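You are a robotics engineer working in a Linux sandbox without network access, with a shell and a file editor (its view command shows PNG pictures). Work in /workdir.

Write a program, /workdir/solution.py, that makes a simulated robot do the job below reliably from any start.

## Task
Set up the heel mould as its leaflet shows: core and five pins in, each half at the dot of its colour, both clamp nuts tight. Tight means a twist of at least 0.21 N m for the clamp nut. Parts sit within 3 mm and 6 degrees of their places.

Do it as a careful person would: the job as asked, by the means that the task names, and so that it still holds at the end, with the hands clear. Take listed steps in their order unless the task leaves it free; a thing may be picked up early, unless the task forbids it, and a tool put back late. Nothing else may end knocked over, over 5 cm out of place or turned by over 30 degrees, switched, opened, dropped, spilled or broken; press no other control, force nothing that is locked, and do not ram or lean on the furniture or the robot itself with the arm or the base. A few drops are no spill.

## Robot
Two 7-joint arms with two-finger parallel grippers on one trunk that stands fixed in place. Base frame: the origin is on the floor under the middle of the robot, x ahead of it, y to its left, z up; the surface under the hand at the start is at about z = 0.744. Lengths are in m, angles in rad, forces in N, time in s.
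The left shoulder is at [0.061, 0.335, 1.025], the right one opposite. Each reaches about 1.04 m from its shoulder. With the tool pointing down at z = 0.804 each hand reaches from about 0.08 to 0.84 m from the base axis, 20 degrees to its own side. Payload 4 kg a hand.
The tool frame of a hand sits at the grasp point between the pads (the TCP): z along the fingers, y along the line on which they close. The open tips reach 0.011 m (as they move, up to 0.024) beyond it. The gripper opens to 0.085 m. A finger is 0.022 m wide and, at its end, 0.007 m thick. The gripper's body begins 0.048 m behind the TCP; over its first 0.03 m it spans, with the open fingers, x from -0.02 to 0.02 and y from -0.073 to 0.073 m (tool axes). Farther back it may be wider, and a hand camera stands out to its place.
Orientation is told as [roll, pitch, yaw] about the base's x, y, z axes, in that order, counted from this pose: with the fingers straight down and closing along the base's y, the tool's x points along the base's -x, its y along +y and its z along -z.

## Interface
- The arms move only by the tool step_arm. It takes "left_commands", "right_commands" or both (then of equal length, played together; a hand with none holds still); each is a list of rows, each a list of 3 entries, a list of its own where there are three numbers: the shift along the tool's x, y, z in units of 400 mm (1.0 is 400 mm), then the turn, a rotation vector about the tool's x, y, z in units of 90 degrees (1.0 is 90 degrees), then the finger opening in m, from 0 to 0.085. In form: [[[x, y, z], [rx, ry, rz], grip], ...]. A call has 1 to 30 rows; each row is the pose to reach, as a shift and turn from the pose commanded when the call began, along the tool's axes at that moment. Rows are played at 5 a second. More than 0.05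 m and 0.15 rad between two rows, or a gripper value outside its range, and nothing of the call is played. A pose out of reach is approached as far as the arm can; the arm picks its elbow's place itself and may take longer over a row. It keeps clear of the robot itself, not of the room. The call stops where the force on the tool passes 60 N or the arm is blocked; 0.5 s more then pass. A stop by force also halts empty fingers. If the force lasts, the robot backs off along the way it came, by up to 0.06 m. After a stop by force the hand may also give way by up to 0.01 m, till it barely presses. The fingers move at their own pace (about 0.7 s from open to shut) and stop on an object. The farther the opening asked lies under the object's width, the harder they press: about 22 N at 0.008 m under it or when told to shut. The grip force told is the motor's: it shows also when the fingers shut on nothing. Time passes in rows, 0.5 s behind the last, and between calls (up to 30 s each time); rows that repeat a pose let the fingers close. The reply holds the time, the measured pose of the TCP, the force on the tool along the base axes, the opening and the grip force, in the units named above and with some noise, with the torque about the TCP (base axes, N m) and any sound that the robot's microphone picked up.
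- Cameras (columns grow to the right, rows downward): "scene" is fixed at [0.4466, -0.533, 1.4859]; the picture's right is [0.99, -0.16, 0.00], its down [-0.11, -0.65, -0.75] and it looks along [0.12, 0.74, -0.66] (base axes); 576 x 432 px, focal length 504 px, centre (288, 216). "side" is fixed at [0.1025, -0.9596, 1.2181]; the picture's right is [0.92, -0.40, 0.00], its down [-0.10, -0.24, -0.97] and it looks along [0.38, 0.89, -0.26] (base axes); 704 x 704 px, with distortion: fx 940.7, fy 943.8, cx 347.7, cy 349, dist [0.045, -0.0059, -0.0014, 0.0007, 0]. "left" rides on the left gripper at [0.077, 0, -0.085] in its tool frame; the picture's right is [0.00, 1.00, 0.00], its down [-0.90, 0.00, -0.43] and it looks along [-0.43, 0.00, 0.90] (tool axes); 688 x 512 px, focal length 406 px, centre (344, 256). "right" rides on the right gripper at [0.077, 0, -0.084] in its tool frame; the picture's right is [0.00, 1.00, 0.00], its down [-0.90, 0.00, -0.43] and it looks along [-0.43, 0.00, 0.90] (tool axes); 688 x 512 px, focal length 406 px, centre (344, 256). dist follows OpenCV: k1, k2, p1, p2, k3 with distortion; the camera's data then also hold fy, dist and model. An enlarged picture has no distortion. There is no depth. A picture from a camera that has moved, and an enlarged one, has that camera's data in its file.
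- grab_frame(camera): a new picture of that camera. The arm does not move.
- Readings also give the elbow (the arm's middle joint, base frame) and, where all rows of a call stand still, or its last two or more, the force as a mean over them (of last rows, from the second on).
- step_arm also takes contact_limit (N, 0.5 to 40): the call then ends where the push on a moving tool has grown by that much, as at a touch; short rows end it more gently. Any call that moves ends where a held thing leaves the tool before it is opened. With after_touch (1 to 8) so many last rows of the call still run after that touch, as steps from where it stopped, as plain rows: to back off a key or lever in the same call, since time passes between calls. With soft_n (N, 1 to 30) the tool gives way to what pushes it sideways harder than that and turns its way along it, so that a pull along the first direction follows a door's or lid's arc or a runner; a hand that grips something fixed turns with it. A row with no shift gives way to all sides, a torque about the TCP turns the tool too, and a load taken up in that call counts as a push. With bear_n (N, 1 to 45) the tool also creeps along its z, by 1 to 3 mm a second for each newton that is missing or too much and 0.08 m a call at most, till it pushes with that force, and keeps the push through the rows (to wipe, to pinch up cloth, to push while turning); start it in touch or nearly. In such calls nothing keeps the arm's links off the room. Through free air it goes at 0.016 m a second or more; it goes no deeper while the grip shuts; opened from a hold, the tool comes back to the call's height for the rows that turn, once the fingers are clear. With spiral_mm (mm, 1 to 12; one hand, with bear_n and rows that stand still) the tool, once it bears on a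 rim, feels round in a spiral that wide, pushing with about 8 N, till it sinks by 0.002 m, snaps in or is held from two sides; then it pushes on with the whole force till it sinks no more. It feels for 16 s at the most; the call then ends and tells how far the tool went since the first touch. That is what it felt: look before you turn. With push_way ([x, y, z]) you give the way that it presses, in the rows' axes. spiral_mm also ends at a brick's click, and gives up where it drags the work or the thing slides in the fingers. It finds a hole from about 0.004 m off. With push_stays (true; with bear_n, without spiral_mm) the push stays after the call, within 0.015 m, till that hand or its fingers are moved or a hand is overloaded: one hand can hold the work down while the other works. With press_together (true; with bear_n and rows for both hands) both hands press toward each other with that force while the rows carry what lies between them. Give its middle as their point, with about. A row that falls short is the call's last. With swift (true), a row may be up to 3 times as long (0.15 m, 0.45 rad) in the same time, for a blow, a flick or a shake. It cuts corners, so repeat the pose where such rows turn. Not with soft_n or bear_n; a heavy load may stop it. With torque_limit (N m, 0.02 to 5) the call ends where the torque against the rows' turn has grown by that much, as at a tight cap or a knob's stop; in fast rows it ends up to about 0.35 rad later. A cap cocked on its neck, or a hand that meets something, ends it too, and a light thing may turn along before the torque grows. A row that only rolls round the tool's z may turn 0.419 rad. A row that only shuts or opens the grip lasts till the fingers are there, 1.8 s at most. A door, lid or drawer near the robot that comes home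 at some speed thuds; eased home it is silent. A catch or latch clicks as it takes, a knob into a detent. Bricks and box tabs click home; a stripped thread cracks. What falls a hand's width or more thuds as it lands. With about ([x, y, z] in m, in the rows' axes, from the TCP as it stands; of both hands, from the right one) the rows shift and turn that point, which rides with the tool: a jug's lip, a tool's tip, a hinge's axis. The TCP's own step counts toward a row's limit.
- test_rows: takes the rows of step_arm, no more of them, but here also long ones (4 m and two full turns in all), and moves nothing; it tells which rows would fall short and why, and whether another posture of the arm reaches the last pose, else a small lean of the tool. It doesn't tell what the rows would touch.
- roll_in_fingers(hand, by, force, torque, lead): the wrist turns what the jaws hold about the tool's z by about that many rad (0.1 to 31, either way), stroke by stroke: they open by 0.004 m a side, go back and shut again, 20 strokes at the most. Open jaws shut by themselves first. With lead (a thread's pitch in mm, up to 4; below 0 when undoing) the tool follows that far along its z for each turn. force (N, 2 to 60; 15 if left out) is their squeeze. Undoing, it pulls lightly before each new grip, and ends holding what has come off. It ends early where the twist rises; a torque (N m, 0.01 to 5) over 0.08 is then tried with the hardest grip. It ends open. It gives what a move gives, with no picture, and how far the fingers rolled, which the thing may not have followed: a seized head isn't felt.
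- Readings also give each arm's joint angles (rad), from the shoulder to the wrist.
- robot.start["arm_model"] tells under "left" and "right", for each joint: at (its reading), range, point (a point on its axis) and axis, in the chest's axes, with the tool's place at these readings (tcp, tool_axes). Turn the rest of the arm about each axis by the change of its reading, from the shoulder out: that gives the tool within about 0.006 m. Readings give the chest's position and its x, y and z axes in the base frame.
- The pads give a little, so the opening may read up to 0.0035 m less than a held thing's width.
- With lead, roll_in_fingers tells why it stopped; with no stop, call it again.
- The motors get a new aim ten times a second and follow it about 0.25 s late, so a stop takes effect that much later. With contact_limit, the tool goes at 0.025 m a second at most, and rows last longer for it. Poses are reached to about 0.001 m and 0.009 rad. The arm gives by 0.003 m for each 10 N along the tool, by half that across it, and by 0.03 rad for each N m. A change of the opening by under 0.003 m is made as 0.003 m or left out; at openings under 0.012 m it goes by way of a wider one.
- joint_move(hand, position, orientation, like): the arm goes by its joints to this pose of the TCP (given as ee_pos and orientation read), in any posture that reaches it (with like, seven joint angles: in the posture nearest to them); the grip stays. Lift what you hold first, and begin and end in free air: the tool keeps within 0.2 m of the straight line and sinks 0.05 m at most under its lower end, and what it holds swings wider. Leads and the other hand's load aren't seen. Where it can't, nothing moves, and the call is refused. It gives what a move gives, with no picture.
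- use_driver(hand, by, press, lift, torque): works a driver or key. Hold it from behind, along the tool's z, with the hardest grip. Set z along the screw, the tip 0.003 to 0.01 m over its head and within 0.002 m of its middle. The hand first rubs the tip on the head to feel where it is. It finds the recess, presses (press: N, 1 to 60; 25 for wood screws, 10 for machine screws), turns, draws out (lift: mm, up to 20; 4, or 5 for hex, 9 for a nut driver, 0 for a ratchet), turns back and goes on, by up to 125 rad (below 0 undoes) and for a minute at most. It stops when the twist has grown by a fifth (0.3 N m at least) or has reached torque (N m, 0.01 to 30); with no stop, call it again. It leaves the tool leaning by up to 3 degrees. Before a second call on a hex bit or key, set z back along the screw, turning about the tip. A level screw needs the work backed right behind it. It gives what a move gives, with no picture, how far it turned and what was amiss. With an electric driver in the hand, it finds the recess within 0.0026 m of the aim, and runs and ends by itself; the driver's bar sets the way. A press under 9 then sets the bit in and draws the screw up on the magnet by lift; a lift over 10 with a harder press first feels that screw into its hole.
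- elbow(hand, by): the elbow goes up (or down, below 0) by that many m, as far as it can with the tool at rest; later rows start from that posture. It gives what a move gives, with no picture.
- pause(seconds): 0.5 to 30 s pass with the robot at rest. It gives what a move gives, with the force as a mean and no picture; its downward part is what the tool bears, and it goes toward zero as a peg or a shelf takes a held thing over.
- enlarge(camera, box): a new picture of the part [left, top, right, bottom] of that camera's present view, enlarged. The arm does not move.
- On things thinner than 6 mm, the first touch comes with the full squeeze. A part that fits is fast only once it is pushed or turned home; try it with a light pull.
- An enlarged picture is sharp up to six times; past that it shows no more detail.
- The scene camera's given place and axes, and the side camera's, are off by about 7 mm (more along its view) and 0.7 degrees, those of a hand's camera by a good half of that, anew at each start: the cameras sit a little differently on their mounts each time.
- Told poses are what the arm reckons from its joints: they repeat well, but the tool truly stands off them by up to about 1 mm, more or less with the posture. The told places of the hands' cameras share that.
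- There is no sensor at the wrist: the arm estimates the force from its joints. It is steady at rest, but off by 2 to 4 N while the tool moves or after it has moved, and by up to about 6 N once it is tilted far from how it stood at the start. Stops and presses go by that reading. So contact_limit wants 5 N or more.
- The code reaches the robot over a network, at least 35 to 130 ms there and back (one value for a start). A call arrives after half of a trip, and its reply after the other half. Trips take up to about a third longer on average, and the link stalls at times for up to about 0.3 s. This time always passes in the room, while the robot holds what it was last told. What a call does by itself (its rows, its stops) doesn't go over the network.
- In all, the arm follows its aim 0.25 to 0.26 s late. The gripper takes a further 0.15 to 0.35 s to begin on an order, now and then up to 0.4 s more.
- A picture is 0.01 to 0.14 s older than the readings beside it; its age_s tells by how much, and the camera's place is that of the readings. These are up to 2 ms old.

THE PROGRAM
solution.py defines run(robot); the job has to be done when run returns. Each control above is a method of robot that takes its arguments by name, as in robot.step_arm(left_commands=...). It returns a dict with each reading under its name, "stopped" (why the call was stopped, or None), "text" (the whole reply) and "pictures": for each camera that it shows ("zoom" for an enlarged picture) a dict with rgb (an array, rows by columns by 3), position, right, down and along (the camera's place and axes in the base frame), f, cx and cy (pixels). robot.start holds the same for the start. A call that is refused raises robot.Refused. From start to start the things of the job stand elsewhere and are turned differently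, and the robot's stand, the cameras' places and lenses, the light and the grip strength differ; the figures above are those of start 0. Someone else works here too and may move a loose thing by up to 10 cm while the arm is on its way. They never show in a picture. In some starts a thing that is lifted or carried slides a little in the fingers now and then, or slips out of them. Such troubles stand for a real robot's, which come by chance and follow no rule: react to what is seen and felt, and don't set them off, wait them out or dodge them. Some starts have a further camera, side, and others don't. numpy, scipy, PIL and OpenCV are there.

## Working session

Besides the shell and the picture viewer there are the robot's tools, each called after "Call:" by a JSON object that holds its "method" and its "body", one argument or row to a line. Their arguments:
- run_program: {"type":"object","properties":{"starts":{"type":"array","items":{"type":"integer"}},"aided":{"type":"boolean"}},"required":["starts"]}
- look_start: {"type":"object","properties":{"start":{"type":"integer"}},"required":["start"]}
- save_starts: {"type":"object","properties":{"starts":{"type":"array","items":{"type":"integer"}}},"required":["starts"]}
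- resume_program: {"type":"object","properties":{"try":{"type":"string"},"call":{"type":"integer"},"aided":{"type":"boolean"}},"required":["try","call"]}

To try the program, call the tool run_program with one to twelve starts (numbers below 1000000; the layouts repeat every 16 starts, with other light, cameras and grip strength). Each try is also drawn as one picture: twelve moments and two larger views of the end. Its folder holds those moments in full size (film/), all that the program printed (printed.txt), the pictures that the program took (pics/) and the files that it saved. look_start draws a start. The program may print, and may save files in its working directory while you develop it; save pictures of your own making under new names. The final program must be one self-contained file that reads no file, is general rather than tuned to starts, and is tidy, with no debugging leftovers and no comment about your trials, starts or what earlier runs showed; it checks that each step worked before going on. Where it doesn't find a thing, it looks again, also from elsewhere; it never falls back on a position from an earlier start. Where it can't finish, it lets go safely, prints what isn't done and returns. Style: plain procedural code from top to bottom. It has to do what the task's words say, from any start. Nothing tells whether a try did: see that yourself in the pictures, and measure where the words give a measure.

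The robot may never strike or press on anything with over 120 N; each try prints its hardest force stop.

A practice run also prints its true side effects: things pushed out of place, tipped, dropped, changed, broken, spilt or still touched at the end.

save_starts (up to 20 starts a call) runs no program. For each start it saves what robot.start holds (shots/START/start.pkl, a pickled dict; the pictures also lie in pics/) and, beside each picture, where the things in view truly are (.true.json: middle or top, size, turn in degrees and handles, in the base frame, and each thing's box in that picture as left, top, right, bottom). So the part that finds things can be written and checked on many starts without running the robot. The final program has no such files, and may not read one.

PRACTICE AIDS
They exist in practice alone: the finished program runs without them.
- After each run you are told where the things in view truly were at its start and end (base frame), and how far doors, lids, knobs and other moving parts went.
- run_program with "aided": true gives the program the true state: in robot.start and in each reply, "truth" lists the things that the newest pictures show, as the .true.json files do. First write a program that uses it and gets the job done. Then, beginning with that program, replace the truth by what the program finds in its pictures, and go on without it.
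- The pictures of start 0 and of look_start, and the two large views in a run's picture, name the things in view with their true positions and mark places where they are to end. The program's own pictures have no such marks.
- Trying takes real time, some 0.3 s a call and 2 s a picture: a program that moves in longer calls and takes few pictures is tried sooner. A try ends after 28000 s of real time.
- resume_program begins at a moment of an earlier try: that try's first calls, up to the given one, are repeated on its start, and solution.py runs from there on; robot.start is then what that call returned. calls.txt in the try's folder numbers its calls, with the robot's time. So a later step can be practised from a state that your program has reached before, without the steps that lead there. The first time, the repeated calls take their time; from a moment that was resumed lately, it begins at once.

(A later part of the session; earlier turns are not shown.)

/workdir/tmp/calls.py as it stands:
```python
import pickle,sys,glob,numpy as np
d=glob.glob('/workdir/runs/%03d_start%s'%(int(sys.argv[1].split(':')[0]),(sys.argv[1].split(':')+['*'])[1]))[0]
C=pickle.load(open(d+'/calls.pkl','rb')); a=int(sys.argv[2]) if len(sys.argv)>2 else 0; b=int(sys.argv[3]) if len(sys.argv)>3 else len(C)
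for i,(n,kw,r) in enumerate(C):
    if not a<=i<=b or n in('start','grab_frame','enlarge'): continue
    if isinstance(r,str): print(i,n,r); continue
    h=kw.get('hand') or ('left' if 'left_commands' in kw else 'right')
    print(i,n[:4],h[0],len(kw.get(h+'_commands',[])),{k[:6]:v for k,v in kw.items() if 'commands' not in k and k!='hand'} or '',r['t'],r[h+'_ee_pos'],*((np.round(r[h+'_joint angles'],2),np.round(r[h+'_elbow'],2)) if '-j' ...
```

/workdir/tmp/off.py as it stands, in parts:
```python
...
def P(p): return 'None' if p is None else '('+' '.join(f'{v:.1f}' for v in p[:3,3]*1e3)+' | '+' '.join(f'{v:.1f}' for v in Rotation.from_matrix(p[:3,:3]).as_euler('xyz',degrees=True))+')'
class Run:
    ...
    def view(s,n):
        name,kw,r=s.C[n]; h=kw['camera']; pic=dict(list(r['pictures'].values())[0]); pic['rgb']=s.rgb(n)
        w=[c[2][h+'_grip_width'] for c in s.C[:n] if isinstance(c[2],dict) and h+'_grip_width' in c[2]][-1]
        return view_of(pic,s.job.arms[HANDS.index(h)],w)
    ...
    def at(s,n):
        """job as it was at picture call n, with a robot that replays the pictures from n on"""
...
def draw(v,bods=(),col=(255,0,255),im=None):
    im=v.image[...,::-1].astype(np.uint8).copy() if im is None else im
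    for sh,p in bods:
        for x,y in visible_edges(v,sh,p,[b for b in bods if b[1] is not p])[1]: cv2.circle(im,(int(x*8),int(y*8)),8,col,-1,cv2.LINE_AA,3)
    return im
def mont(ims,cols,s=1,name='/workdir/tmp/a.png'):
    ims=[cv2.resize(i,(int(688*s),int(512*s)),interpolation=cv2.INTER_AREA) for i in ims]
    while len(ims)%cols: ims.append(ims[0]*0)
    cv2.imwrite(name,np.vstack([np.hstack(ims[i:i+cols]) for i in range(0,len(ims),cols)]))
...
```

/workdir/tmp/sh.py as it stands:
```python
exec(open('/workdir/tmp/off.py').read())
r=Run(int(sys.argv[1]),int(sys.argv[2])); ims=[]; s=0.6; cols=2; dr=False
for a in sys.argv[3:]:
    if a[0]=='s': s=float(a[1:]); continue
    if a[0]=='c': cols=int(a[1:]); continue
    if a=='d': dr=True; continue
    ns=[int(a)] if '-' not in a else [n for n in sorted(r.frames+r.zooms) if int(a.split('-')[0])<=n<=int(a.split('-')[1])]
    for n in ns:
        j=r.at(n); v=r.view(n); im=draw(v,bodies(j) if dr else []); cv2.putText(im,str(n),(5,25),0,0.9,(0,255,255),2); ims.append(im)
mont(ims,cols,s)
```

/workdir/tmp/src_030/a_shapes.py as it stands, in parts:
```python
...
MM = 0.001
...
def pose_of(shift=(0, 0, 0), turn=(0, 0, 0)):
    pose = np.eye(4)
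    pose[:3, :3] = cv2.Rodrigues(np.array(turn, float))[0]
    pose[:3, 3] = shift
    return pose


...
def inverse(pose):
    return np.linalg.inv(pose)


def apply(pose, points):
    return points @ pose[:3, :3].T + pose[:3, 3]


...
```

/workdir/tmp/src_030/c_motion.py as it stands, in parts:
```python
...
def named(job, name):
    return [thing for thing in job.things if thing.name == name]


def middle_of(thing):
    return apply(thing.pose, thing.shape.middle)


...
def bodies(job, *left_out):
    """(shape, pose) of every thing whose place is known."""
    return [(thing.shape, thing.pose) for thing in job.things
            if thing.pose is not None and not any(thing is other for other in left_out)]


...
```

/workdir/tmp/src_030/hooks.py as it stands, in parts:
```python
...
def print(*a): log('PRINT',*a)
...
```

```bash
cd /workdir && grep -n -B14 "out of the fingers' reach" runs/030_start5/log.txt | cut -c1-200 | grep -v visit; echo; sed -n '/^\[33[0-9] /,/^\[1251 /p' runs/030_start15/log.txt | grep -E "DROP|TRACED|SOUGHT|LINES|DRAG|PLAN|PRINT" | cut -c1-210
```

```text
368-[853 1283s]   < step_arm left hand out of reach, approached as far as the arm can: row 2 (row 2: joint 6 at its end (1 is at the shoulder); short by 0.001 m and 0.105 rad) / stops so far: 1 | None
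369-[854 1285s]   < step_arm left hand out of reach, approached as far as the arm can: row 7 (row 7: joint 6 at its end (1 is at the shoulder); short by 0.002 m and 0.14 rad) / stops so far: 1 | None
370-[855 1287s]   < step_arm stops so far: 1 | None
372-[856 1287s]  LINES [(1.8, [663.0, -83.0, 732.0], 0.0), (1.7, [661.0, -83.0, 753.0], 0.0), (1.4, [738.0, -59.0, 732.0], 0.0)]
373-[857 1294s]   < step_arm stops so far: 1 | None
374-[858 1296s]   < step_arm stops so far: 1 | None
375-[859 1298s]   < step_arm stops so far: 1 | None
376-[860 1300s]   < elbow stops so far: 1 | None
377-[861 1302s]   < step_arm stops so far: 1 | None
378-[862 1304s]   < elbow stops so far: 1 | None
379-[863 1304s]   < step_arm stops so far: 1 | None
380-[864 1304s]  TRACED 0.88 (662.4 -69.4 732.2 | 94.0 90.0 0.0) err [-0.7 -0.3  0.2] tilt 90 yaw 176.0
381-[864 1304s]  SOUGHT pin 0.88 (662.4 -69.4 732.2 | 94.0 90.0 0.0) err [-0.7 -0.3  0.2] tilt 90 yaw 176.0
382:[864 1304s] PRINT the pin is out of the fingers' reach

[358 601s]  LINES [(6.2, [733.0, 52.0, 749.0], 0.0), (2.2, [731.0, 50.0, 771.0], 0.0), (1.2, [780.0, 54.0, 778.0], 0.9)]
[365 617s]  TRACED 0.82 (746.0 54.8 749.3 | 171.0 90.0 0.0) err [-40.8 -27.5 -17.7] tilt 0 yaw -70.0
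[365 617s]  SOUGHT pin 0.82 (746.0 54.8 749.3 | 171.0 90.0 0.0) err [-40.8 -27.5 -17.7] tilt 0 yaw -70.0
[365 617s]  DRAG pin left (729.7 51.8 776.6 | 0.0 12.0 -171.0) (743.4 41.8 776.6 | 0.0 12.0 -171.0) to (759.7 44.9 749.3 | 171.0 90.0 0.0)
[383 678s]  TRACED 0.0 None 
[452 767s]  LINES [(6.7, [739.0, 53.0, 749.0], 0.0), (2.1, [731.0, 55.0, 771.0], 0.0), (1.1, [777.0, 51.0, 777.0], 0.9)]
[459 783s]  TRACED 0.87 (753.3 54.7 749.3 | 173.0 90.0 0.0) err [-33.6 -27.1 -17.7] tilt 0 yaw -70.0
[459 783s]  SOUGHT pin 0.87 (753.3 54.7 749.3 | 173.0 90.0 0.0) err [-33.6 -27.1 -17.7] tilt 0 yaw -70.0
[459 783s]  DRAG pin left (737.5 47.3 776.6 | 0.0 12.0 -173.0) (749.2 37.4 776.6 | 0.0 12.0 167.0) to (766.5 39.1 749.3 | -167.0 90.0 0.0)
[478 843s]  TRACED 0.0 None 
[547 930s]  LINES [(6.3, [729.0, 112.0, 749.0], 0.0), (2.6, [714.0, 111.0, 771.0], 0.0), (1.2, [777.0, 51.0, 777.0], 0.9)]
[553 944s]  TRACED 0.85 (744.3 114.5 749.3 | 169.0 90.0 0.0) err [-31.4   1.6 -17.7] tilt 0 yaw -70.0
[553 944s]  SOUGHT pin 0.85 (744.3 114.5 749.3 | 169.0 90.0 0.0) err [-31.4   1.6 -17.7] tilt 0 yaw -70.0
[553 944s] PLAN pin left RELAY 0.004 (729.6 111.6 771.8 | 0.0 0.0 -164.0) (365.0 5.0 771.8 | 0.0 -0.0 0.0)
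[580 1016s]  TRACED 0.83 (348.4 6.2 749.3 | -0.0 90.0 0.0) err [-386.6 -133.8  -17.7] tilt 0 yaw -70.0
[580 1016s] PLAN pin right RELAY 0.004 (383.5 6.2 772.6 | 0.0 -45.0 180.0) (761.1 55.0 794.2 | -0.0 45.0 170.4)
[657 1095s]  SOUGHT pin 0.83 (739.3 170.4 752.0 | -0.5 0.1 110.8) err [0.1 0.4 0. ] tilt 0 yaw -70.0
[657 1095s] PLAN pin left final 0.004 (738.9 170.4 796.9 | -0.0 0.5 -174.2) (657.7 70.9 809.9 | -0.0 -0.0 -71.5)
[684 1132s] PLAN pin left final 0.004 (750.0 140.6 798.4 | 0.3 5.4 -174.1) (622.8 68.1 810.9 | -0.0 6.0 -71.5)
[693 1150s]  DROP pin 0 8 (-84.0 114.9 13.1 | 0.2 -0.7 -87.5)
[719 1169s]  SOUGHT pin 0.85 (750.1 140.6 752.3 | -0.2 -0.5 110.9) err [0.1 0.4 0.3] tilt 0 yaw -70.0
[719 1169s] PLAN pin left final 0.004 (749.6 140.8 798.2 | 0.4 -5.6 -54.1) (622.3 69.5 810.9 | -0.0 -6.0 -71.5)
[744 1204s] PLAN pin left final 0.004 (760.9 110.9 798.4 | 0.1 6.5 170.9) (642.9 26.9 810.9 | -0.0 6.0 -71.5)
[753 1221s]  DROP pin 0 8 (-53.5 124.8 13.1 | -0.2 1.0 -102.5)
[776 1242s]  SOUGHT pin 0.86 (761.6 110.9 752.5 | -0.1 -0.7 111.0) err [0.6 0.7 0.5] tilt 0 yaw -70.0
[776 1242s] PLAN pin left final 0.004 (760.7 111.6 799.1 | 0.3 -11.4 -54.0) (642.2 29.2 811.7 | -0.0 -12.0 -71.5)
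[800 1276s] PLAN pin left final 0.004 (771.3 80.5 799.0 | -0.5 12.3 170.9) (657.0 38.2 811.7 | 0.0 12.0 -146.5)
[810 1298s]  DROP pin 3 8 (-16.5 111.3 74.3 | -0.3 0.2 -94.4)
[875 1376s]  LINES [(5.0, [730.0, 57.0, 749.0], 0.0), (2.5, [725.0, 58.0, 771.0], 0.0), (1.4, [746.0, 136.0, 776.0], 0.8)]
[880 1389s]  TRACED 0.87 (738.3 66.9 749.3 | 126.0 90.0 0.0) err [-42.5 -25.2 -17.7] tilt 0 yaw -70.0
[880 1389s]  SOUGHT pin 0.87 (738.3 66.9 749.3 | 126.0 90.0 0.0) err [-42.5 -25.2 -17.7] tilt 0 yaw -70.0
[880 1389s]  DRAG pin left (733.0 50.3 776.6 | 0.0 12.0 -126.0) (746.3 51.9 776.6 | 0.0 12.0 -166.0) to (761.1 61.3 749.3 | 166.0 90.0 0.0)
[893 1440s]  TRACED 0.0 None 
[956 1516s]  LINES [(4.5, [728.0, 59.0, 749.0], 0.0), (2.4, [723.0, 60.0, 772.0], 0.0), (1.4, [747.0, 146.0, 776.0], 0.8)]
[961 1529s]  TRACED 0.87 (736.0 68.6 749.3 | 125.0 90.0 0.0) err [-44.6 -23.7 -17.7] tilt 0 yaw -70.0
[961 1529s]  SOUGHT pin 0.87 (736.0 68.6 749.3 | 125.0 90.0 0.0) err [-44.6 -23.7 -17.7] tilt 0 yaw -70.0
[961 1529s]  DRAG pin right (731.8 52.9 777.2 | -8.5 28.9 -142.2) (735.8 39.5 777.2 | -8.5 28.9 -102.2) to (729.0 54.2 749.3 | 85.0 90.0 0.0)
[976 1585s]  TRACED 0.0 None 
[1044 1673s]  LINES [(4.1, [724.0, 59.0, 749.0], 0.0), (2.8, [720.0, 63.0, 772.0], 0.0), (1.3, [734.0, 166.0, 776.0], 0.8)]
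[1050 1688s]  TRACED 0.87 (731.1 70.9 749.3 | 112.0 90.0 0.0) err [-46.5 -23.  -17.7] tilt 0 yaw -70.0
[1050 1688s]  SOUGHT pin 0.87 (731.1 70.9 749.3 | 112.0 90.0 0.0) err [-46.5 -23.  -17.7] tilt 0 yaw -70.0
[1050 1688s]  DRAG pin right (734.1 66.1 777.2 | 0.0 -30.0 68.0) (735.0 79.8 777.2 | -0.0 -30.0 88.0) to (730.6 83.3 749.3 | 92.0 90.0 0.0)
[1068 1746s]  TRACED 0.77 (729.2 71.7 749.3 | 107.0 90.0 0.0) err [-47.2 -22.7 -17.7] tilt 0 yaw -70.0
[1068 1746s]  DRAG pin left (731.0 75.9 776.6 | 11.6 -3.1 177.7) (735.8 73.2 776.6 | 11.6 -3.1 -162.3) to (735.5 68.6 749.3 | 87.0 90.0 0.0)
[1083 1796s]  TRACED 0.0 None 
[1152 1885s]  LINES [(4.9, [727.0, 57.0, 749.0], 0.0), (2.9, [721.0, 57.0, 771.0], 0.0), (1.4, [747.0, 146.0, 778.0], 0.9)]
[1158 1899s]  TRACED 0.87 (732.4 68.9 749.3 | 109.0 90.0 0.0) err [-44.5 -25.3 -17.7] tilt 0 yaw -70.0
[1158 1899s]  SOUGHT pin 0.87 (732.4 68.9 749.3 | 109.0 90.0 0.0) err [-44.5 -25.3 -17.7] tilt 0 yaw -70.0
[1158 1899s] PLAN pin left RELAY 0.03 (732.4 53.6 772.5 | 0.0 15.0 176.0) (365.0 13.0 771.2 | 0.0 0.0 -90.0)
[1175 1942s]  TRACED 0.0 None 
[1175 1942s] PRINT the pin wasn't caught by the fingers
[1243 2030s]  LINES [(2.7, [721.0, 41.0, 749.0], 0.0), (2.2, [718.0, 45.0, 771.0], 0.0), (1.3, [745.0, 136.0, 776.0], 0.8)]
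[1250 2046s]  TRACED 0.8 (722.0 54.6 749.3 | 95.0 90.0 0.0) err [-62.3 -10.3 -17.7] tilt 0 yaw -70.0
[1250 2046s]  SOUGHT pin 0.8 (722.0 54.6 749.3 | 95.0 90.0 0.0) err [-62.3 -10.3 -17.7] tilt 0 yaw -70.0
[1250 2046s] PRINT the pin is out of the fingers' reach
[1250 2046s] PRINT GAVE UP pin [([-114.0, 105.0, -3.0], 0), ([-84.0, 114.0, -3.0], 0), ([-53.0, 123.0, -3.0], 0), ([-22.0, 132.0, -3.0], 0), ([8.0, 141.0, -3.0], 0)]
[1250 2046s] PLAN pin left final 0.004 (782.8 52.7 799.8 | 0.4 -20.0 -54.1) (624.2 39.5 812.2 | -0.0 -20.0 -56.5)
[1263 2090s]  DROP pin 1 7 (6.7 144.0 73.5 | 0.4 0.2 32.8)
[1335 2179s]  LINES [(6.8, [745.0, 47.0, 749.0], 0.0), (3.0, [721.0, 43.0, 749.0], 0.0), (2.2, [718.0, 43.0, 771.0], 0.0)]
[1342 2196s]  TRACED 0.87 (759.1 48.6 749.3 | 172.0 90.0 0.0) err [-38.8  -3.5 -17.7] tilt 0 yaw -70.0
[1342 2196s]  SOUGHT pin 0.87 (759.1 48.6 749.3 | 172.0 90.0 0.0) err [-38.8  -3.5 -17.7] tilt 0 yaw -70.0
[1342 2196s] PLAN pin right RELAY 0.004 (730.9 45.8 774.1 | 0.0 -30.0 3.0) (735.8 145.0 787.8 | 0.0 60.0 -99.0)
[1438 2336s]  LINES [(7.1, [724.0, 168.0, 766.0], 0.0), (2.8, [721.0, 41.0, 749.0], 0.0), (2.2, [718.0, 45.0, 771.0], 0.0)]
[1445 2351s]  TRACED 0.89 (737.4 160.6 765.9 | -150.0 90.0 0.0) err [-14.6  -1.9  -1.1] tilt 0 yaw -70.0
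[1445 2351s]  SOUGHT pin 0.89 (737.4 160.6 765.9 | -150.0 90.0 0.0) err [-14.6  -1.9  -1.1] tilt 0 yaw -70.0
[1445 2351s] PLAN pin left RELAY 0.03 (724.4 168.1 787.8 | 0.0 0.0 -120.0) (410.0 75.0 771.2 | 0.0 0.0 150.0)
[1463 2390s]  TRACED 0.87 (402.9 61.3 749.3 | -61.0 90.0 0.0) err [-328.8  -95.5  -17.7] tilt 0 yaw -70.0
[1463 2390s] PLAN pin left RELAY 0.004 (419.9 92.0 772.6 | 0.0 -45.0 -119.0) (724.2 150.8 794.5 | 0.0 45.0 -128.7)
[1567 2522s]  LINES [(2.9, [720.0, 48.0, 756.0], 0.5), (2.8, [717.0, 165.0, 766.0], 0.0), (2.4, [736.0, 170.0, 778.0], 0.9)]
[1567 2522s]  SOUGHT pin 0.55 (720.0 34.7 748.6 | -0.0 60.0 88.0) err [-51.6 -32.3 -10.9] tilt 0 yaw -70.0
[1567 2522s]  DRAG pin left (725.5 65.3 790.9 | 0.0 30.0 88.0) (729.6 66.3 790.9 | 0.0 30.0 148.0) to (753.3 46.2 748.6 | 0.0 60.0 148.0)
[1586 2584s]  TRACED 0.0 None 
[1620 2615s]  SOUGHT pin 0.6 (736.1 172.4 755.2 | 2.6 -8.0 111.2) err [-1.5  0.7  3. ] tilt 0 yaw -70.0
[1620 2615s] PLAN pin left final 0.004 (739.5 168.4 801.5 | -0.5 -3.6 -53.5) (626.6 35.8 811.7 | 0.0 -12.0 123.5)
[1650 2672s] PLAN pin left final 0.004 (619.8 30.5 805.6 | 10.7 -28.3 -1.7) (623.7 43.2 812.2 | -0.0 -30.0 -71.5)
[1680 2727s] PLAN chase frame right final 0.0112 (493.4 -318.1 773.1 | 0.0 0.0 -174.9) (595.2 46.8 795.5 | 0.0 0.0 93.5)
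[1692 2749s]  DROP chase frame 0 8 (313.0 -169.9 8.2 | 0.1 0.0 -88.7)
[1699 2756s]  SOUGHT chase frame 0.99 (492.2 -275.3 747.0 | -0.0 -0.0 4.6) err [-0.8  0.7 -0.5] tilt 0 yaw -175.0
[1699 2756s] PLAN chase frame right final 0.0112 (488.4 -229.3 773.0 | 0.0 0.0 -175.4) (595.2 46.8 795.5 | -0.0 -0.0 -86.5)
[1717 2788s] PLAN red half left final 0.015 (636.7 271.4 787.0 | 0.0 0.0 -108.8) (608.0 52.0 809.0 | -0.0 -0.0 -86.5)
[1729 2814s]  DROP red half 0 8 (-205.4 37.0 8.3 | 0.0 -0.1 -22.1)
[1737 2823s]  SOUGHT red half 0.91 (672.1 254.4 747.3 | 0.0 0.0 -133.8) err [0.7 1.2 0.3] tilt 0 yaw -134.0
[1737 2823s] PLAN red half left final 0.015 (651.8 280.0 786.7 | 0.0 0.0 -133.8) (608.0 52.0 809.0 | -0.0 -0.0 -86.5)
[1755 2856s] PLAN blue half left final 0.015 (727.4 282.0 786.8 | -0.0 -0.0 64.5) (673.4 56.0 809.0 | -0.0 -0.0 -86.5)
[1767 2877s]  DROP blue half 1 8 (-215.7 130.2 72.3 | 0.1 -0.1 151.1)
[1771 2881s]  SOUGHT blue half 0.98 (731.9 245.0 747.4 | 90.0 0.0 147.8) err [0.9 1.  0.3] tilt 90 yaw 148.0
[1771 2881s] PLAN blue half left RELAY 0.026000000000000002 (738.9 256.0 791.0 | 0.0 0.0 147.8) (425.0 120.0 790.9 | -0.0 0.0 150.0)
[1788 2917s]  SOUGHT blue half 0.87 (418.9 107.4 747.4 | 90.0 0.0 150.2) err [ 0.4 -0.4  0.3] tilt 90 yaw 150.0
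[1788 2917s] PLAN blue half right RELAY 0.026000000000000002 (436.6 112.2 791.9 | 0.0 45.0 -29.8) (437.3 98.7 803.0 | 0.0 -45.0 120.0)
[1818 2989s]  SOUGHT blue half 0.9 (427.9 143.3 790.3 | 84.6 90.0 -65.6) err [0.5 0.6 0.3] tilt 90 yaw 120.0
[1818 2989s] PLAN blue half left final 0.015 (407.8 94.5 801.1 | -0.0 -60.0 29.8) (673.0 62.4 811.3 | 0.0 30.0 93.5)
[1837 3032s] PLAN top plate left final 0.0582 (488.7 272.4 769.2 | 0.0 -0.0 142.9) (641.3 49.6 817.1 | -0.0 -0.0 -86.5)
[1846 3048s]  DROP top plate 2 8 (-221.3 -133.1 73.0 | -0.1 -0.1 -125.1)
[1851 3054s]  SOUGHT top plate 0.95 (507.7 249.8 747.7 | -0.0 -0.0 148.9) err [ 0.7 -0.2  0.7] tilt 0 yaw -31.0
[1851 3054s] PLAN top plate left final 0.0582 (507.7 249.8 769.4 | -0.0 -0.0 148.9) (641.3 49.6 817.1 | -0.0 -0.0 -86.5)
[1869 3084s] PLAN sprue bush right final 0.026000000000000002 (493.5 -156.2 785.7 | 0.0 0.0 180.0) (642.1 49.8 837.1 | -0.0 -0.1 -176.5)
[1881 3106s]  DROP sprue bush 3 8 (146.8 -121.1 73.0 | -0.1 0.2 -91.6)
[1886 3112s]  SOUGHT sprue bush 0.92 (525.5 31.4 772.7 | -180.0 -0.0 -180.0) err [-1.5  1.4 -0.1] tilt 180 yaw 178.0
[1886 3112s] PLAN sprue bush right RELAY 0.026000000000000002 (514.4 37.8 773.2 | 0.0 45.0 150.0) (398.2 -75.0 773.2 | 0.0 -45.0 180.0)
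[1909 3159s]  SOUGHT sprue bush 0.95 (396.2 -80.9 760.2 | -0.1 90.0 179.6) err [-0.6  1.2  0.2] tilt 90 yaw -90.0
[1909 3159s] PLAN sprue bush left final 0.026000000000000002 (359.9 -80.7 774.1 | -0.0 30.0 179.7) (641.2 63.7 834.8 | -0.3 -60.0 -86.2)
[1936 3203s] PLAN clamp nut left final 0.0294 (463.6 -6.6 776.4 | -0.0 0.0 170.2) (645.3 -15.3 846.9 | 0.0 -0.0 170.6)
[1945 3220s]  DROP clamp nut 1 8 (46.1 -180.4 73.2 | 0.1 -0.2 -103.2)
[1955 3238s]  SOUGHT clamp nut 0.99 (573.2 -80.3 747.1 | 0.0 -0.0 17.7) err [-0.8  0.7  0.1] tilt 0 yaw -137.0
[1955 3238s] PLAN clamp nut right final 0.0294 (573.2 -80.3 776.4 | 0.0 -0.0 69.1) (645.3 -15.3 846.9 | 0.0 0.0 67.7)
[1977 3267s] PLAN clamp nut right RELAY 0.0294 (607.8 -124.7 776.5 | -0.0 0.0 -174.4) (370.0 25.0 776.7 | 0.0 0.0 4.3)
[1987 3297s]  DROP clamp nut 3 8 (162.5 -59.1 73.1 | -0.3 0.1 102.9)
[1993 3304s]  SOUGHT clamp nut 0.98 (579.1 -108.3 747.1 | 0.0 -0.0 16.0) err [-0.9  1.7  0.1] tilt 0 yaw 170.0
[1993 3304s] PLAN clamp nut right RELAY 0.0294 (579.1 -108.3 776.4 | 0.0 -0.0 67.4) (370.0 25.0 776.7 | 0.0 -0.0 0.0)
[2019 3364s]  SOUGHT clamp nut 0.99 (370.0 25.5 747.2 | 0.0 -0.0 52.2) err [-1.   0.5  0.2] tilt 0 yaw 104.0
[2019 3364s] PLAN clamp nut left final 0.0294 (370.0 25.5 776.5 | -0.0 0.0 -179.2) (637.4 114.5 846.9 | -0.0 -0.0 -60.8)
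[2048 3408s] PRINT The heel mould is set up.
```

```bash
cd /workdir && export OMP_NUM_THREADS=1 OPENBLAS_NUM_THREADS=1; cat > tmp/t50.py <<'E'
exec(open('/workdir/tmp/off.py').read())
r=Run(30,5); n=max(k for k in r.zooms if k<=864); j=r.at(n)
pin=[t for t in named(j,'pin') if not t.seated and t.pose is None][0]
pin.pose=pose_of(np.array([662.4,-69.4,732.2])*MM,Rotation.from_euler('xyz',[94,90,0],degrees=True).as_rotvec())
print(P(inverse(j.base.pose)@pin.pose),P(inverse(j.base.pose)@j.rack.pose), apply(inverse(j.base.pose),middle_of(pin)), (inverse(j.base.pose)@pin.pose)[:3,2])
mont([draw(r.view(n),bodies(j)),draw(r.view(n))],2,1)
E
python3 tmp/t50.py; sed -n '/^\[3[0-9][0-9] /,/^\[865 /p' runs/030_start5/log.txt | grep -E "DROP|TRACED|SOUGHT|LINES|DRAG|PLAN|PRINT" | cut -c1-190 | tail -22
```

```text
(-42.6 76.8 -20.2 | -57.8 90.0 -57.5) (-70.5 129.2 -22.1 | -0.0 0.0 -177.5) [-0.028  0.077 -0.02 ] [1.    0.006 0.   ]
[602 873s]  LINES [(4.2, [639.0, -97.0, 754.0], 0.0), (1.3, [804.0, -243.0, 742.0], 0.0), (1.1, [697.0, -11.0, 748.0], 0.0)]
[609 889s]  TRACED 0.85 (650.2 -86.4 754.4 | 143.0 90.0 0.0) err [-0.8 -0.4  0.4] tilt 90 yaw -54.0
[609 889s]  SOUGHT pin 0.85 (650.2 -86.4 754.4 | 143.0 90.0 0.0) err [-0.8 -0.4  0.4] tilt 90 yaw -54.0
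[609 889s] PLAN pin left RELAY 0.004 (627.5 -103.5 779.2 | 0.0 -30.0 37.0) (700.7 -22.1 770.3 | -0.0 60.0 102.2)
[617 913s] PRINT the left hand was stopped on its way
[653 949s]  SOUGHT pin 0.85 (705.9 -45.7 734.9 | -0.2 -0.6 87.3) err [-0.2 -0.8 -0.1] tilt 0 yaw -23.0
[653 949s] PLAN pin right final 0.004 (705.7 -46.1 779.7 | -0.0 -0.6 72.3) (580.9 -127.9 792.8 | -0.0 -0.0 70.6)
[678 982s] PLAN pin right final 0.004 (704.7 -77.3 780.4 | -0.1 0.5 72.3) (598.0 -118.7 792.8 | -0.0 0.0 -169.4)
[686 997s]  DROP pin 3 8 (-32.8 107.4 73.2 | -0.1 0.4 179.8)
[753 1081s]  LINES [(2.4, [662.0, -97.0, 732.0], 0.0), (2.1, [660.0, -93.0, 754.0], 0.0), (1.9, [690.0, -19.0, 748.0], 0.0)]
[760 1096s]  TRACED 0.88 (661.5 -81.1 732.2 | 90.0 90.0 0.0) err [-1.5 -0.1  0.2] tilt 90 yaw -180.0
[760 1096s]  SOUGHT pin 0.88 (661.5 -81.1 732.2 | 90.0 90.0 0.0) err [-1.5 -0.1  0.2] tilt 90 yaw -180.0
[760 1096s] PLAN pin right RELAY 0.03 (672.5 -96.8 754.1 | 0.0 -0.0 175.0) (414.0 -61.9 754.1 | 0.0 0.0 120.0)
[779 1148s]  TRACED 0.89 (662.4 -69.1 732.2 | 94.0 90.0 0.0) err [-0.6 -0.1  0.2] tilt 90 yaw 176.0
[779 1148s] PRINT the pin wasn't caught by the fingers
[779 1148s]  DRAG pin rack right (706.3 -47.7 771.8 | 0.0 -12.0 87.4) (718.3 -48.3 771.8 | 0.0 -12.0 87.4) to (716.9 -46.1 730.4 | -0.0 0.0 87.4)
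[856 1287s]  LINES [(1.8, [663.0, -83.0, 732.0], 0.0), (1.7, [661.0, -83.0, 753.0], 0.0), (1.4, [738.0, -59.0, 732.0], 0.0)]
[864 1304s]  TRACED 0.88 (662.4 -69.4 732.2 | 94.0 90.0 0.0) err [-0.7 -0.3  0.2] tilt 90 yaw 176.0
[864 1304s]  SOUGHT pin 0.88 (662.4 -69.4 732.2 | 94.0 90.0 0.0) err [-0.7 -0.3  0.2] tilt 90 yaw 176.0
[864 1304s] PRINT the pin is out of the fingers' reach
[864 1304s] PRINT GAVE UP pin [([-20.0, 18.0, 3.0], 0), ([-21.0, -17.0, 3.0], 1), ([21.0, 1.0, 3.0], 0), ([-28.0, 77.0, -20.0], 90), ([-7.0, 132.0, -2.0], 4), ([-38.0, 120.0, -2.0], 0), ([22
[864 1304s] PLAN pin right final 0.004 (713.4 -110.9 780.0 | -0.7 -3.3 58.2) (565.5 -116.2 792.8 | -0.0 0.0 160.6)
```

View /workdir/tmp/a.png

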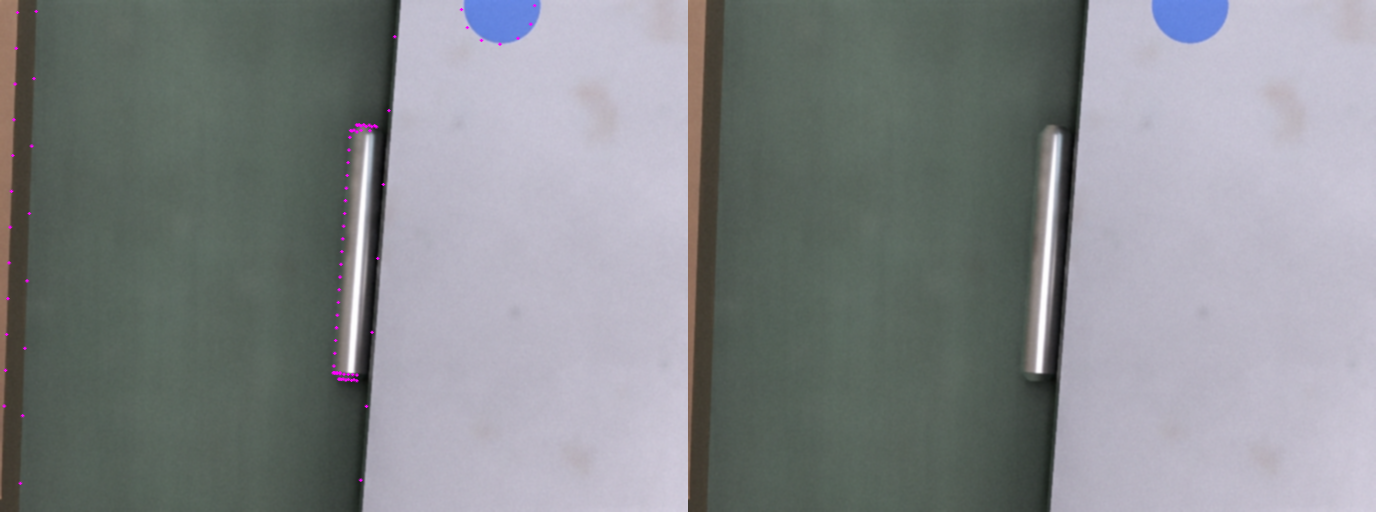

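```bash
cd /workdir && export OMP_NUM_THREADS=1 OPENBLAS_NUM_THREADS=1; python3 tmp/calls.py 30:5 600 621 -j | cut -c1-260; grep -E "^\[61[5-8] " runs/030_start5/log.txt | cut -c1-400
```

```text
600 step l 14  870.6 [0.5629, 0.166, 1.0423] [ 0.39  0.87  0.06  0.58  0.07  2.04 -0.97] [0.36 0.21 1.29] 
601 step l 9  873.0 [0.5631, 0.1618, 1.0423] [ 0.69  0.72  0.35  0.94  0.18  1.69 -1.96] [0.28 0.16 1.34] 
603 step l 8  879.3 [0.5612, 0.1201, 1.0067] [ 0.51  0.95  0.13  0.56  0.07  2.01 -1.28] [0.36 0.17 1.27] 
604 step l 8  880.3 [0.5609, 0.112, 1.0019] [ 0.49  0.98  0.09  0.5   0.05  2.05 -1.16] [0.37 0.17 1.26] 
605 step l 14  883.7 [0.6078, -0.0028, 0.9308] [ 0.3   1.11 -0.32  0.49 -0.1   1.71  0.37] [0.42 0.22 1.22] 
606 step l 8  886.7 [0.6387, -0.0643, 0.8913] [ 0.22  1.   -0.52  0.96  0.04  1.03  1.08] [0.4  0.26 1.26] 
607 elbo l 0 {'by': 0.02} 888.3 [0.6387, -0.0646, 0.8916] [ 0.34  0.95 -0.2   0.97 -0.28  1.05  1.24] [0.38 0.22 1.27] 
608 step l 1  889.0 [0.6387, -0.0645, 0.8915] [ 0.34  0.95 -0.2   0.97 -0.28  1.05  1.24] [0.38 0.22 1.27] 
610 step l 2  895.2 [0.6387, -0.0645, 0.8915] [ 0.34  0.95 -0.2   0.97 -0.28  1.05  1.24] [0.38 0.22 1.27] 
611 step l 12  898.4 [0.6304, -0.0954, 0.8599] [0.79 1.1  0.06 0.66 0.28 1.32 1.48] [0.33 0.07 1.21] 
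612 step l 3  899.5 [0.6281, -0.1044, 0.8346] [0.92 1.17 0.16 0.68 0.39 1.28 1.53] [0.3  0.03 1.19] 
613 step l 15 {'contac': 10.0} 903.1 [0.6276, -0.1038, 0.7787] [0.92 1.24 0.17 0.72 0.4  1.19 1.48] [0.3  0.02 1.16] 
614 step l 2  904.9 [0.6281, -0.1041, 0.7786] [0.92 1.24 0.16 0.72 0.4  1.19 1.48] [0.31 0.02 1.16] 
615 step l 4  906.3 [0.6275, -0.1034, 0.8072] [0.92 1.2  0.16 0.71 0.4  1.23 1.5 ] [0.3  0.02 1.18] 
616 step l 10  908.9 [0.666, -0.0613, 0.8619] [ 0.36  0.96 -0.25  1.03 -0.07  0.86  1.7 ] [0.38 0.22 1.27] 
617 step l 14  913.4 [0.7006, -0.0257, 0.8005] [-0.18  1.3  -0.71  1.25 -0.72  0.55  2.01] [0.46 0.41 1.14] STOP
618 elbo l 0 {'by': 0.04999866441479983} 915.6 [0.7006, -0.0258, 0.8006] [ 0.05  1.18 -0.21  1.26 -1.3   0.83  2.28] [0.45 0.32 1.19] 
619 step l 16  920.2 [0.7003, -0.0235, 0.8581] [ 0.12  1.03 -0.13  1.25 -1.14  0.84  2.15] [0.42 0.29 1.24] 
620 step l 4  921.7 [0.7007, -0.0233, 0.7899] [ 0.04  1.2  -0.23  1.26 -1.28  0.81  2.27] [0.45 0.32 1.18] 
[615 906s]  picked 0.004 0.004 32.9
[617 913s]   < step_arm the left upper arm leant on something, up to 41 N / stops so far: 1 / stopped in row 14 (left hand): the arm was blocked; the commanded pose is now the measured one | stopped in row 14 (left hand): the arm was blocked; the comm
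[617 913s] PRINT the left hand was stopped on its way
[618 916s]   < elbow stops so far: 1 | None
```

```bash
cd /workdir && export OMP_NUM_THREADS=1 OPENBLAS_NUM_THREADS=1; cat tmp/el.py; python3 tmp/el.py 30; python3 tmp/el.py 31; grep -l "leant" runs/0[23]*/log.txt; grep -c "joint 6" runs/031*/log.txt
```

```text
exec(open('tmp/off.py').read())
for d in sorted(glob.glob(f'runs/{int(sys.argv[1]):03d}_*')):
    r=Run(int(d.split('/')[-1][:3]),int(d.split('start')[1]))
    print(d[9:],[round(max(outward(r.job,a,np.array(c[2][a.hand+'_elbow'])) for c in r.C if isinstance(c[2],dict) and 'left_elbow' in c[2]),2).item() for a in r.job.arms],sum(c[0]=='elbow' for c in r.C),end='; ')
start11 [0.48, 0.36] 41; start12 [0.47, 0.37] 46; start15 [0.4, 0.43] 31; start5 [0.5, 0.39] 23; start6 [0.41, 0.46] 18; start7 [0.37, 0.47] 19; start0 [0.34, 0.42] 7; start16 [0.39, 0.45] 9; start17 [0.43, 0.37] 3; start19 [0.36, 0.4] 7; start20 [0.37, 0.37] 5; start21 [0.36, 0.46] 5; runs/026_start3/log.txt
runs/027_start3/log.txt
runs/028_start5/log.txt
runs/030_start5/log.txt
runs/031_start0/log.txt:3
runs/031_start16/log.txt:5
runs/031_start17/log.txt:0
runs/031_start19/log.txt:3
runs/031_start20/log.txt:0
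runs/031_start21/log.txt:0
```

```bash
cd /workdir && export OMP_NUM_THREADS=1 OPENBLAS_NUM_THREADS=1; sed -n '/^\[13[6-9][0-9] /,$p' runs/030_start12/log.txt | grep -v "< step" | cut -c1-190 | head -36; python3 tmp/sh.py 30 12 1386-1408 d s0.5 c3
```

```text
[1360 2183s]  again clamp nut 0.96 (-0.1 -0.6 -0.0 | -0.0 -0.0 -0.2) err [ 1.1 -0.6  0.2] tilt 0 yaw 44.0
[1362 2183s]  SOUGHT clamp nut 0.75 (360.5 -39.1 764.0 | 90.0 41.1 119.8) err [ 1.3 -0.7  1. ] tilt 90 yaw 120.0
[1362 2183s] PLAN clamp nut right RELAY 0.0294 (376.7 -33.2 780.1 | -10.3 -0.0 -150.2) (373.0 -30.0 780.3 | 0.0 -0.0 180.0)
[1371 2215s]  again clamp nut 0.97 (1.2 -0.2 0.2 | 0.5 0.5 4.6) err [0.8 0.6 1. ] tilt 90 yaw 120.0
[1374 2222s]  picked 0.0289 0.0289 29.7
[1377 2229s]  lowered (0.1 1.3 -0.0 | 0.0 0.0 0.0) [-2.8, -0.2, 0.5]
[1379 2232s]  SEEK clamp nut [356. -30.  15.]
[1387 2250s]  again clamp nut 0.93 (0.2 0.0 -0.0 | -0.0 -0.0 0.0) err [ 1.2 -0.4  0.2] tilt 0 yaw 44.0
[1389 2250s]  SOUGHT clamp nut 0.91 (357.1 -26.1 764.0 | 90.0 -0.0 89.9) err [ 1.1 -0.1  1. ] tilt 90 yaw 90.0
[1389 2250s] PLAN clamp nut left RELAY 0.0294 (384.3 -26.1 776.8 | -0.0 -45.0 179.9) (425.7 1.3 776.7 | 0.0 45.0 -137.1)
[1393 2268s]  again clamp nut 0.32 () err [ 1.1 -0.1  1. ] tilt 90 yaw 90.0
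[1393 2268s] PRINT the clamp nut isn't where it was
[1393 2268s]  SEEK clamp nut [357. -26.  15.]
[1397 2274s]  again clamp nut 0.96 (-0.1 -0.0 -0.0 | -0.0 -0.0 0.0) err [ 1.2 -0.5  0.2] tilt 0 yaw 44.0
[1399 2274s]  SOUGHT clamp nut 0.89 (357.0 -26.0 764.0 | 90.0 -0.0 89.8) err [ 1. -0.  1.] tilt 90 yaw 90.0
[1399 2274s] PLAN clamp nut right RELAY 0.0294 (384.3 -26.1 776.8 | -0.0 -45.0 179.8) (450.5 82.8 776.7 | 0.0 45.0 -34.3)
[1408 2304s]  again clamp nut 0.33 () err [ 1. -0.  1.] tilt 90 yaw 90.0
[1408 2304s] PRINT the clamp nut isn't where it was
[1408 2304s]  SEEK clamp nut [357. -26.  15.]
[1417 2322s]  again clamp nut 0.96 (-0.2 0.0 -0.0 | -0.0 -0.0 -0.0) err [ 1.  -0.6  0.2] tilt 0 yaw 44.0
[1419 2322s]  SOUGHT clamp nut 0.89 (356.8 -26.0 764.1 | 90.0 -0.0 89.9) err [ 0.8 -0.1  1.1] tilt 90 yaw 90.0
[1419 2322s] PLAN clamp nut left RELAY 0.0294 (384.1 -26.1 776.8 | -0.0 -45.0 179.9) (425.7 1.3 776.7 | 0.0 45.0 -137.1)
[1423 2339s]  again clamp nut 0.39 () err [ 0.8 -0.1  1.1] tilt 90 yaw 90.0
[1423 2339s] PRINT the clamp nut isn't where it was
[1423 2339s]  SEEK clamp nut [357. -26.  15.]
[1427 2346s]  again clamp nut 0.95 (-0.0 0.1 -0.0 | -0.0 -0.0 -0.0) err [ 0.9 -0.6  0.2] tilt 0 yaw 44.0
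[1429 2346s]  SOUGHT clamp nut 0.89 (356.7 -26.0 764.1 | 90.0 -0.0 89.9) err [ 0.7 -0.   1.1] tilt 90 yaw 90.0
[1429 2346s] PLAN clamp nut right RELAY 0.0294 (384.0 -26.1 776.8 | -0.0 -45.0 179.9) (450.5 82.8 776.7 | 0.0 45.0 -34.3)
[1438 2376s]  again clamp nut 0.41 () err [ 0.7 -0.   1.1] tilt 90 yaw 90.0
[1438 2376s] PRINT the clamp nut isn't where it was
[1438 2376s]  SEEK clamp nut [357. -26.  15.]
[1447 2395s]  again clamp nut 0.96 (-0.2 0.1 -0.0 | -0.0 -0.0 -0.0) err [ 0.7 -0.7  0.2] tilt 0 yaw 44.0
[1449 2395s]  SOUGHT clamp nut 0.88 (356.6 -26.2 764.0 | 90.0 -0.0 90.0) err [ 0.6 -0.2  1. ] tilt 90 yaw 90.0
[1449 2395s] PLAN clamp nut left RELAY 0.0294 (383.9 -26.2 776.8 | 0.0 45.0 -0.0) (377.2 -26.3 776.7 | 0.0 -45.0 -162.9)
[1455 2416s]  again clamp nut 0.79 (0.1 0.0 -0.9 | 0.0 -0.8 0.0) err [-0.3 -0.2  1.1] tilt 90 yaw 90.0
[1458 2423s]  picked 0.0299 0.0299 30.0
```

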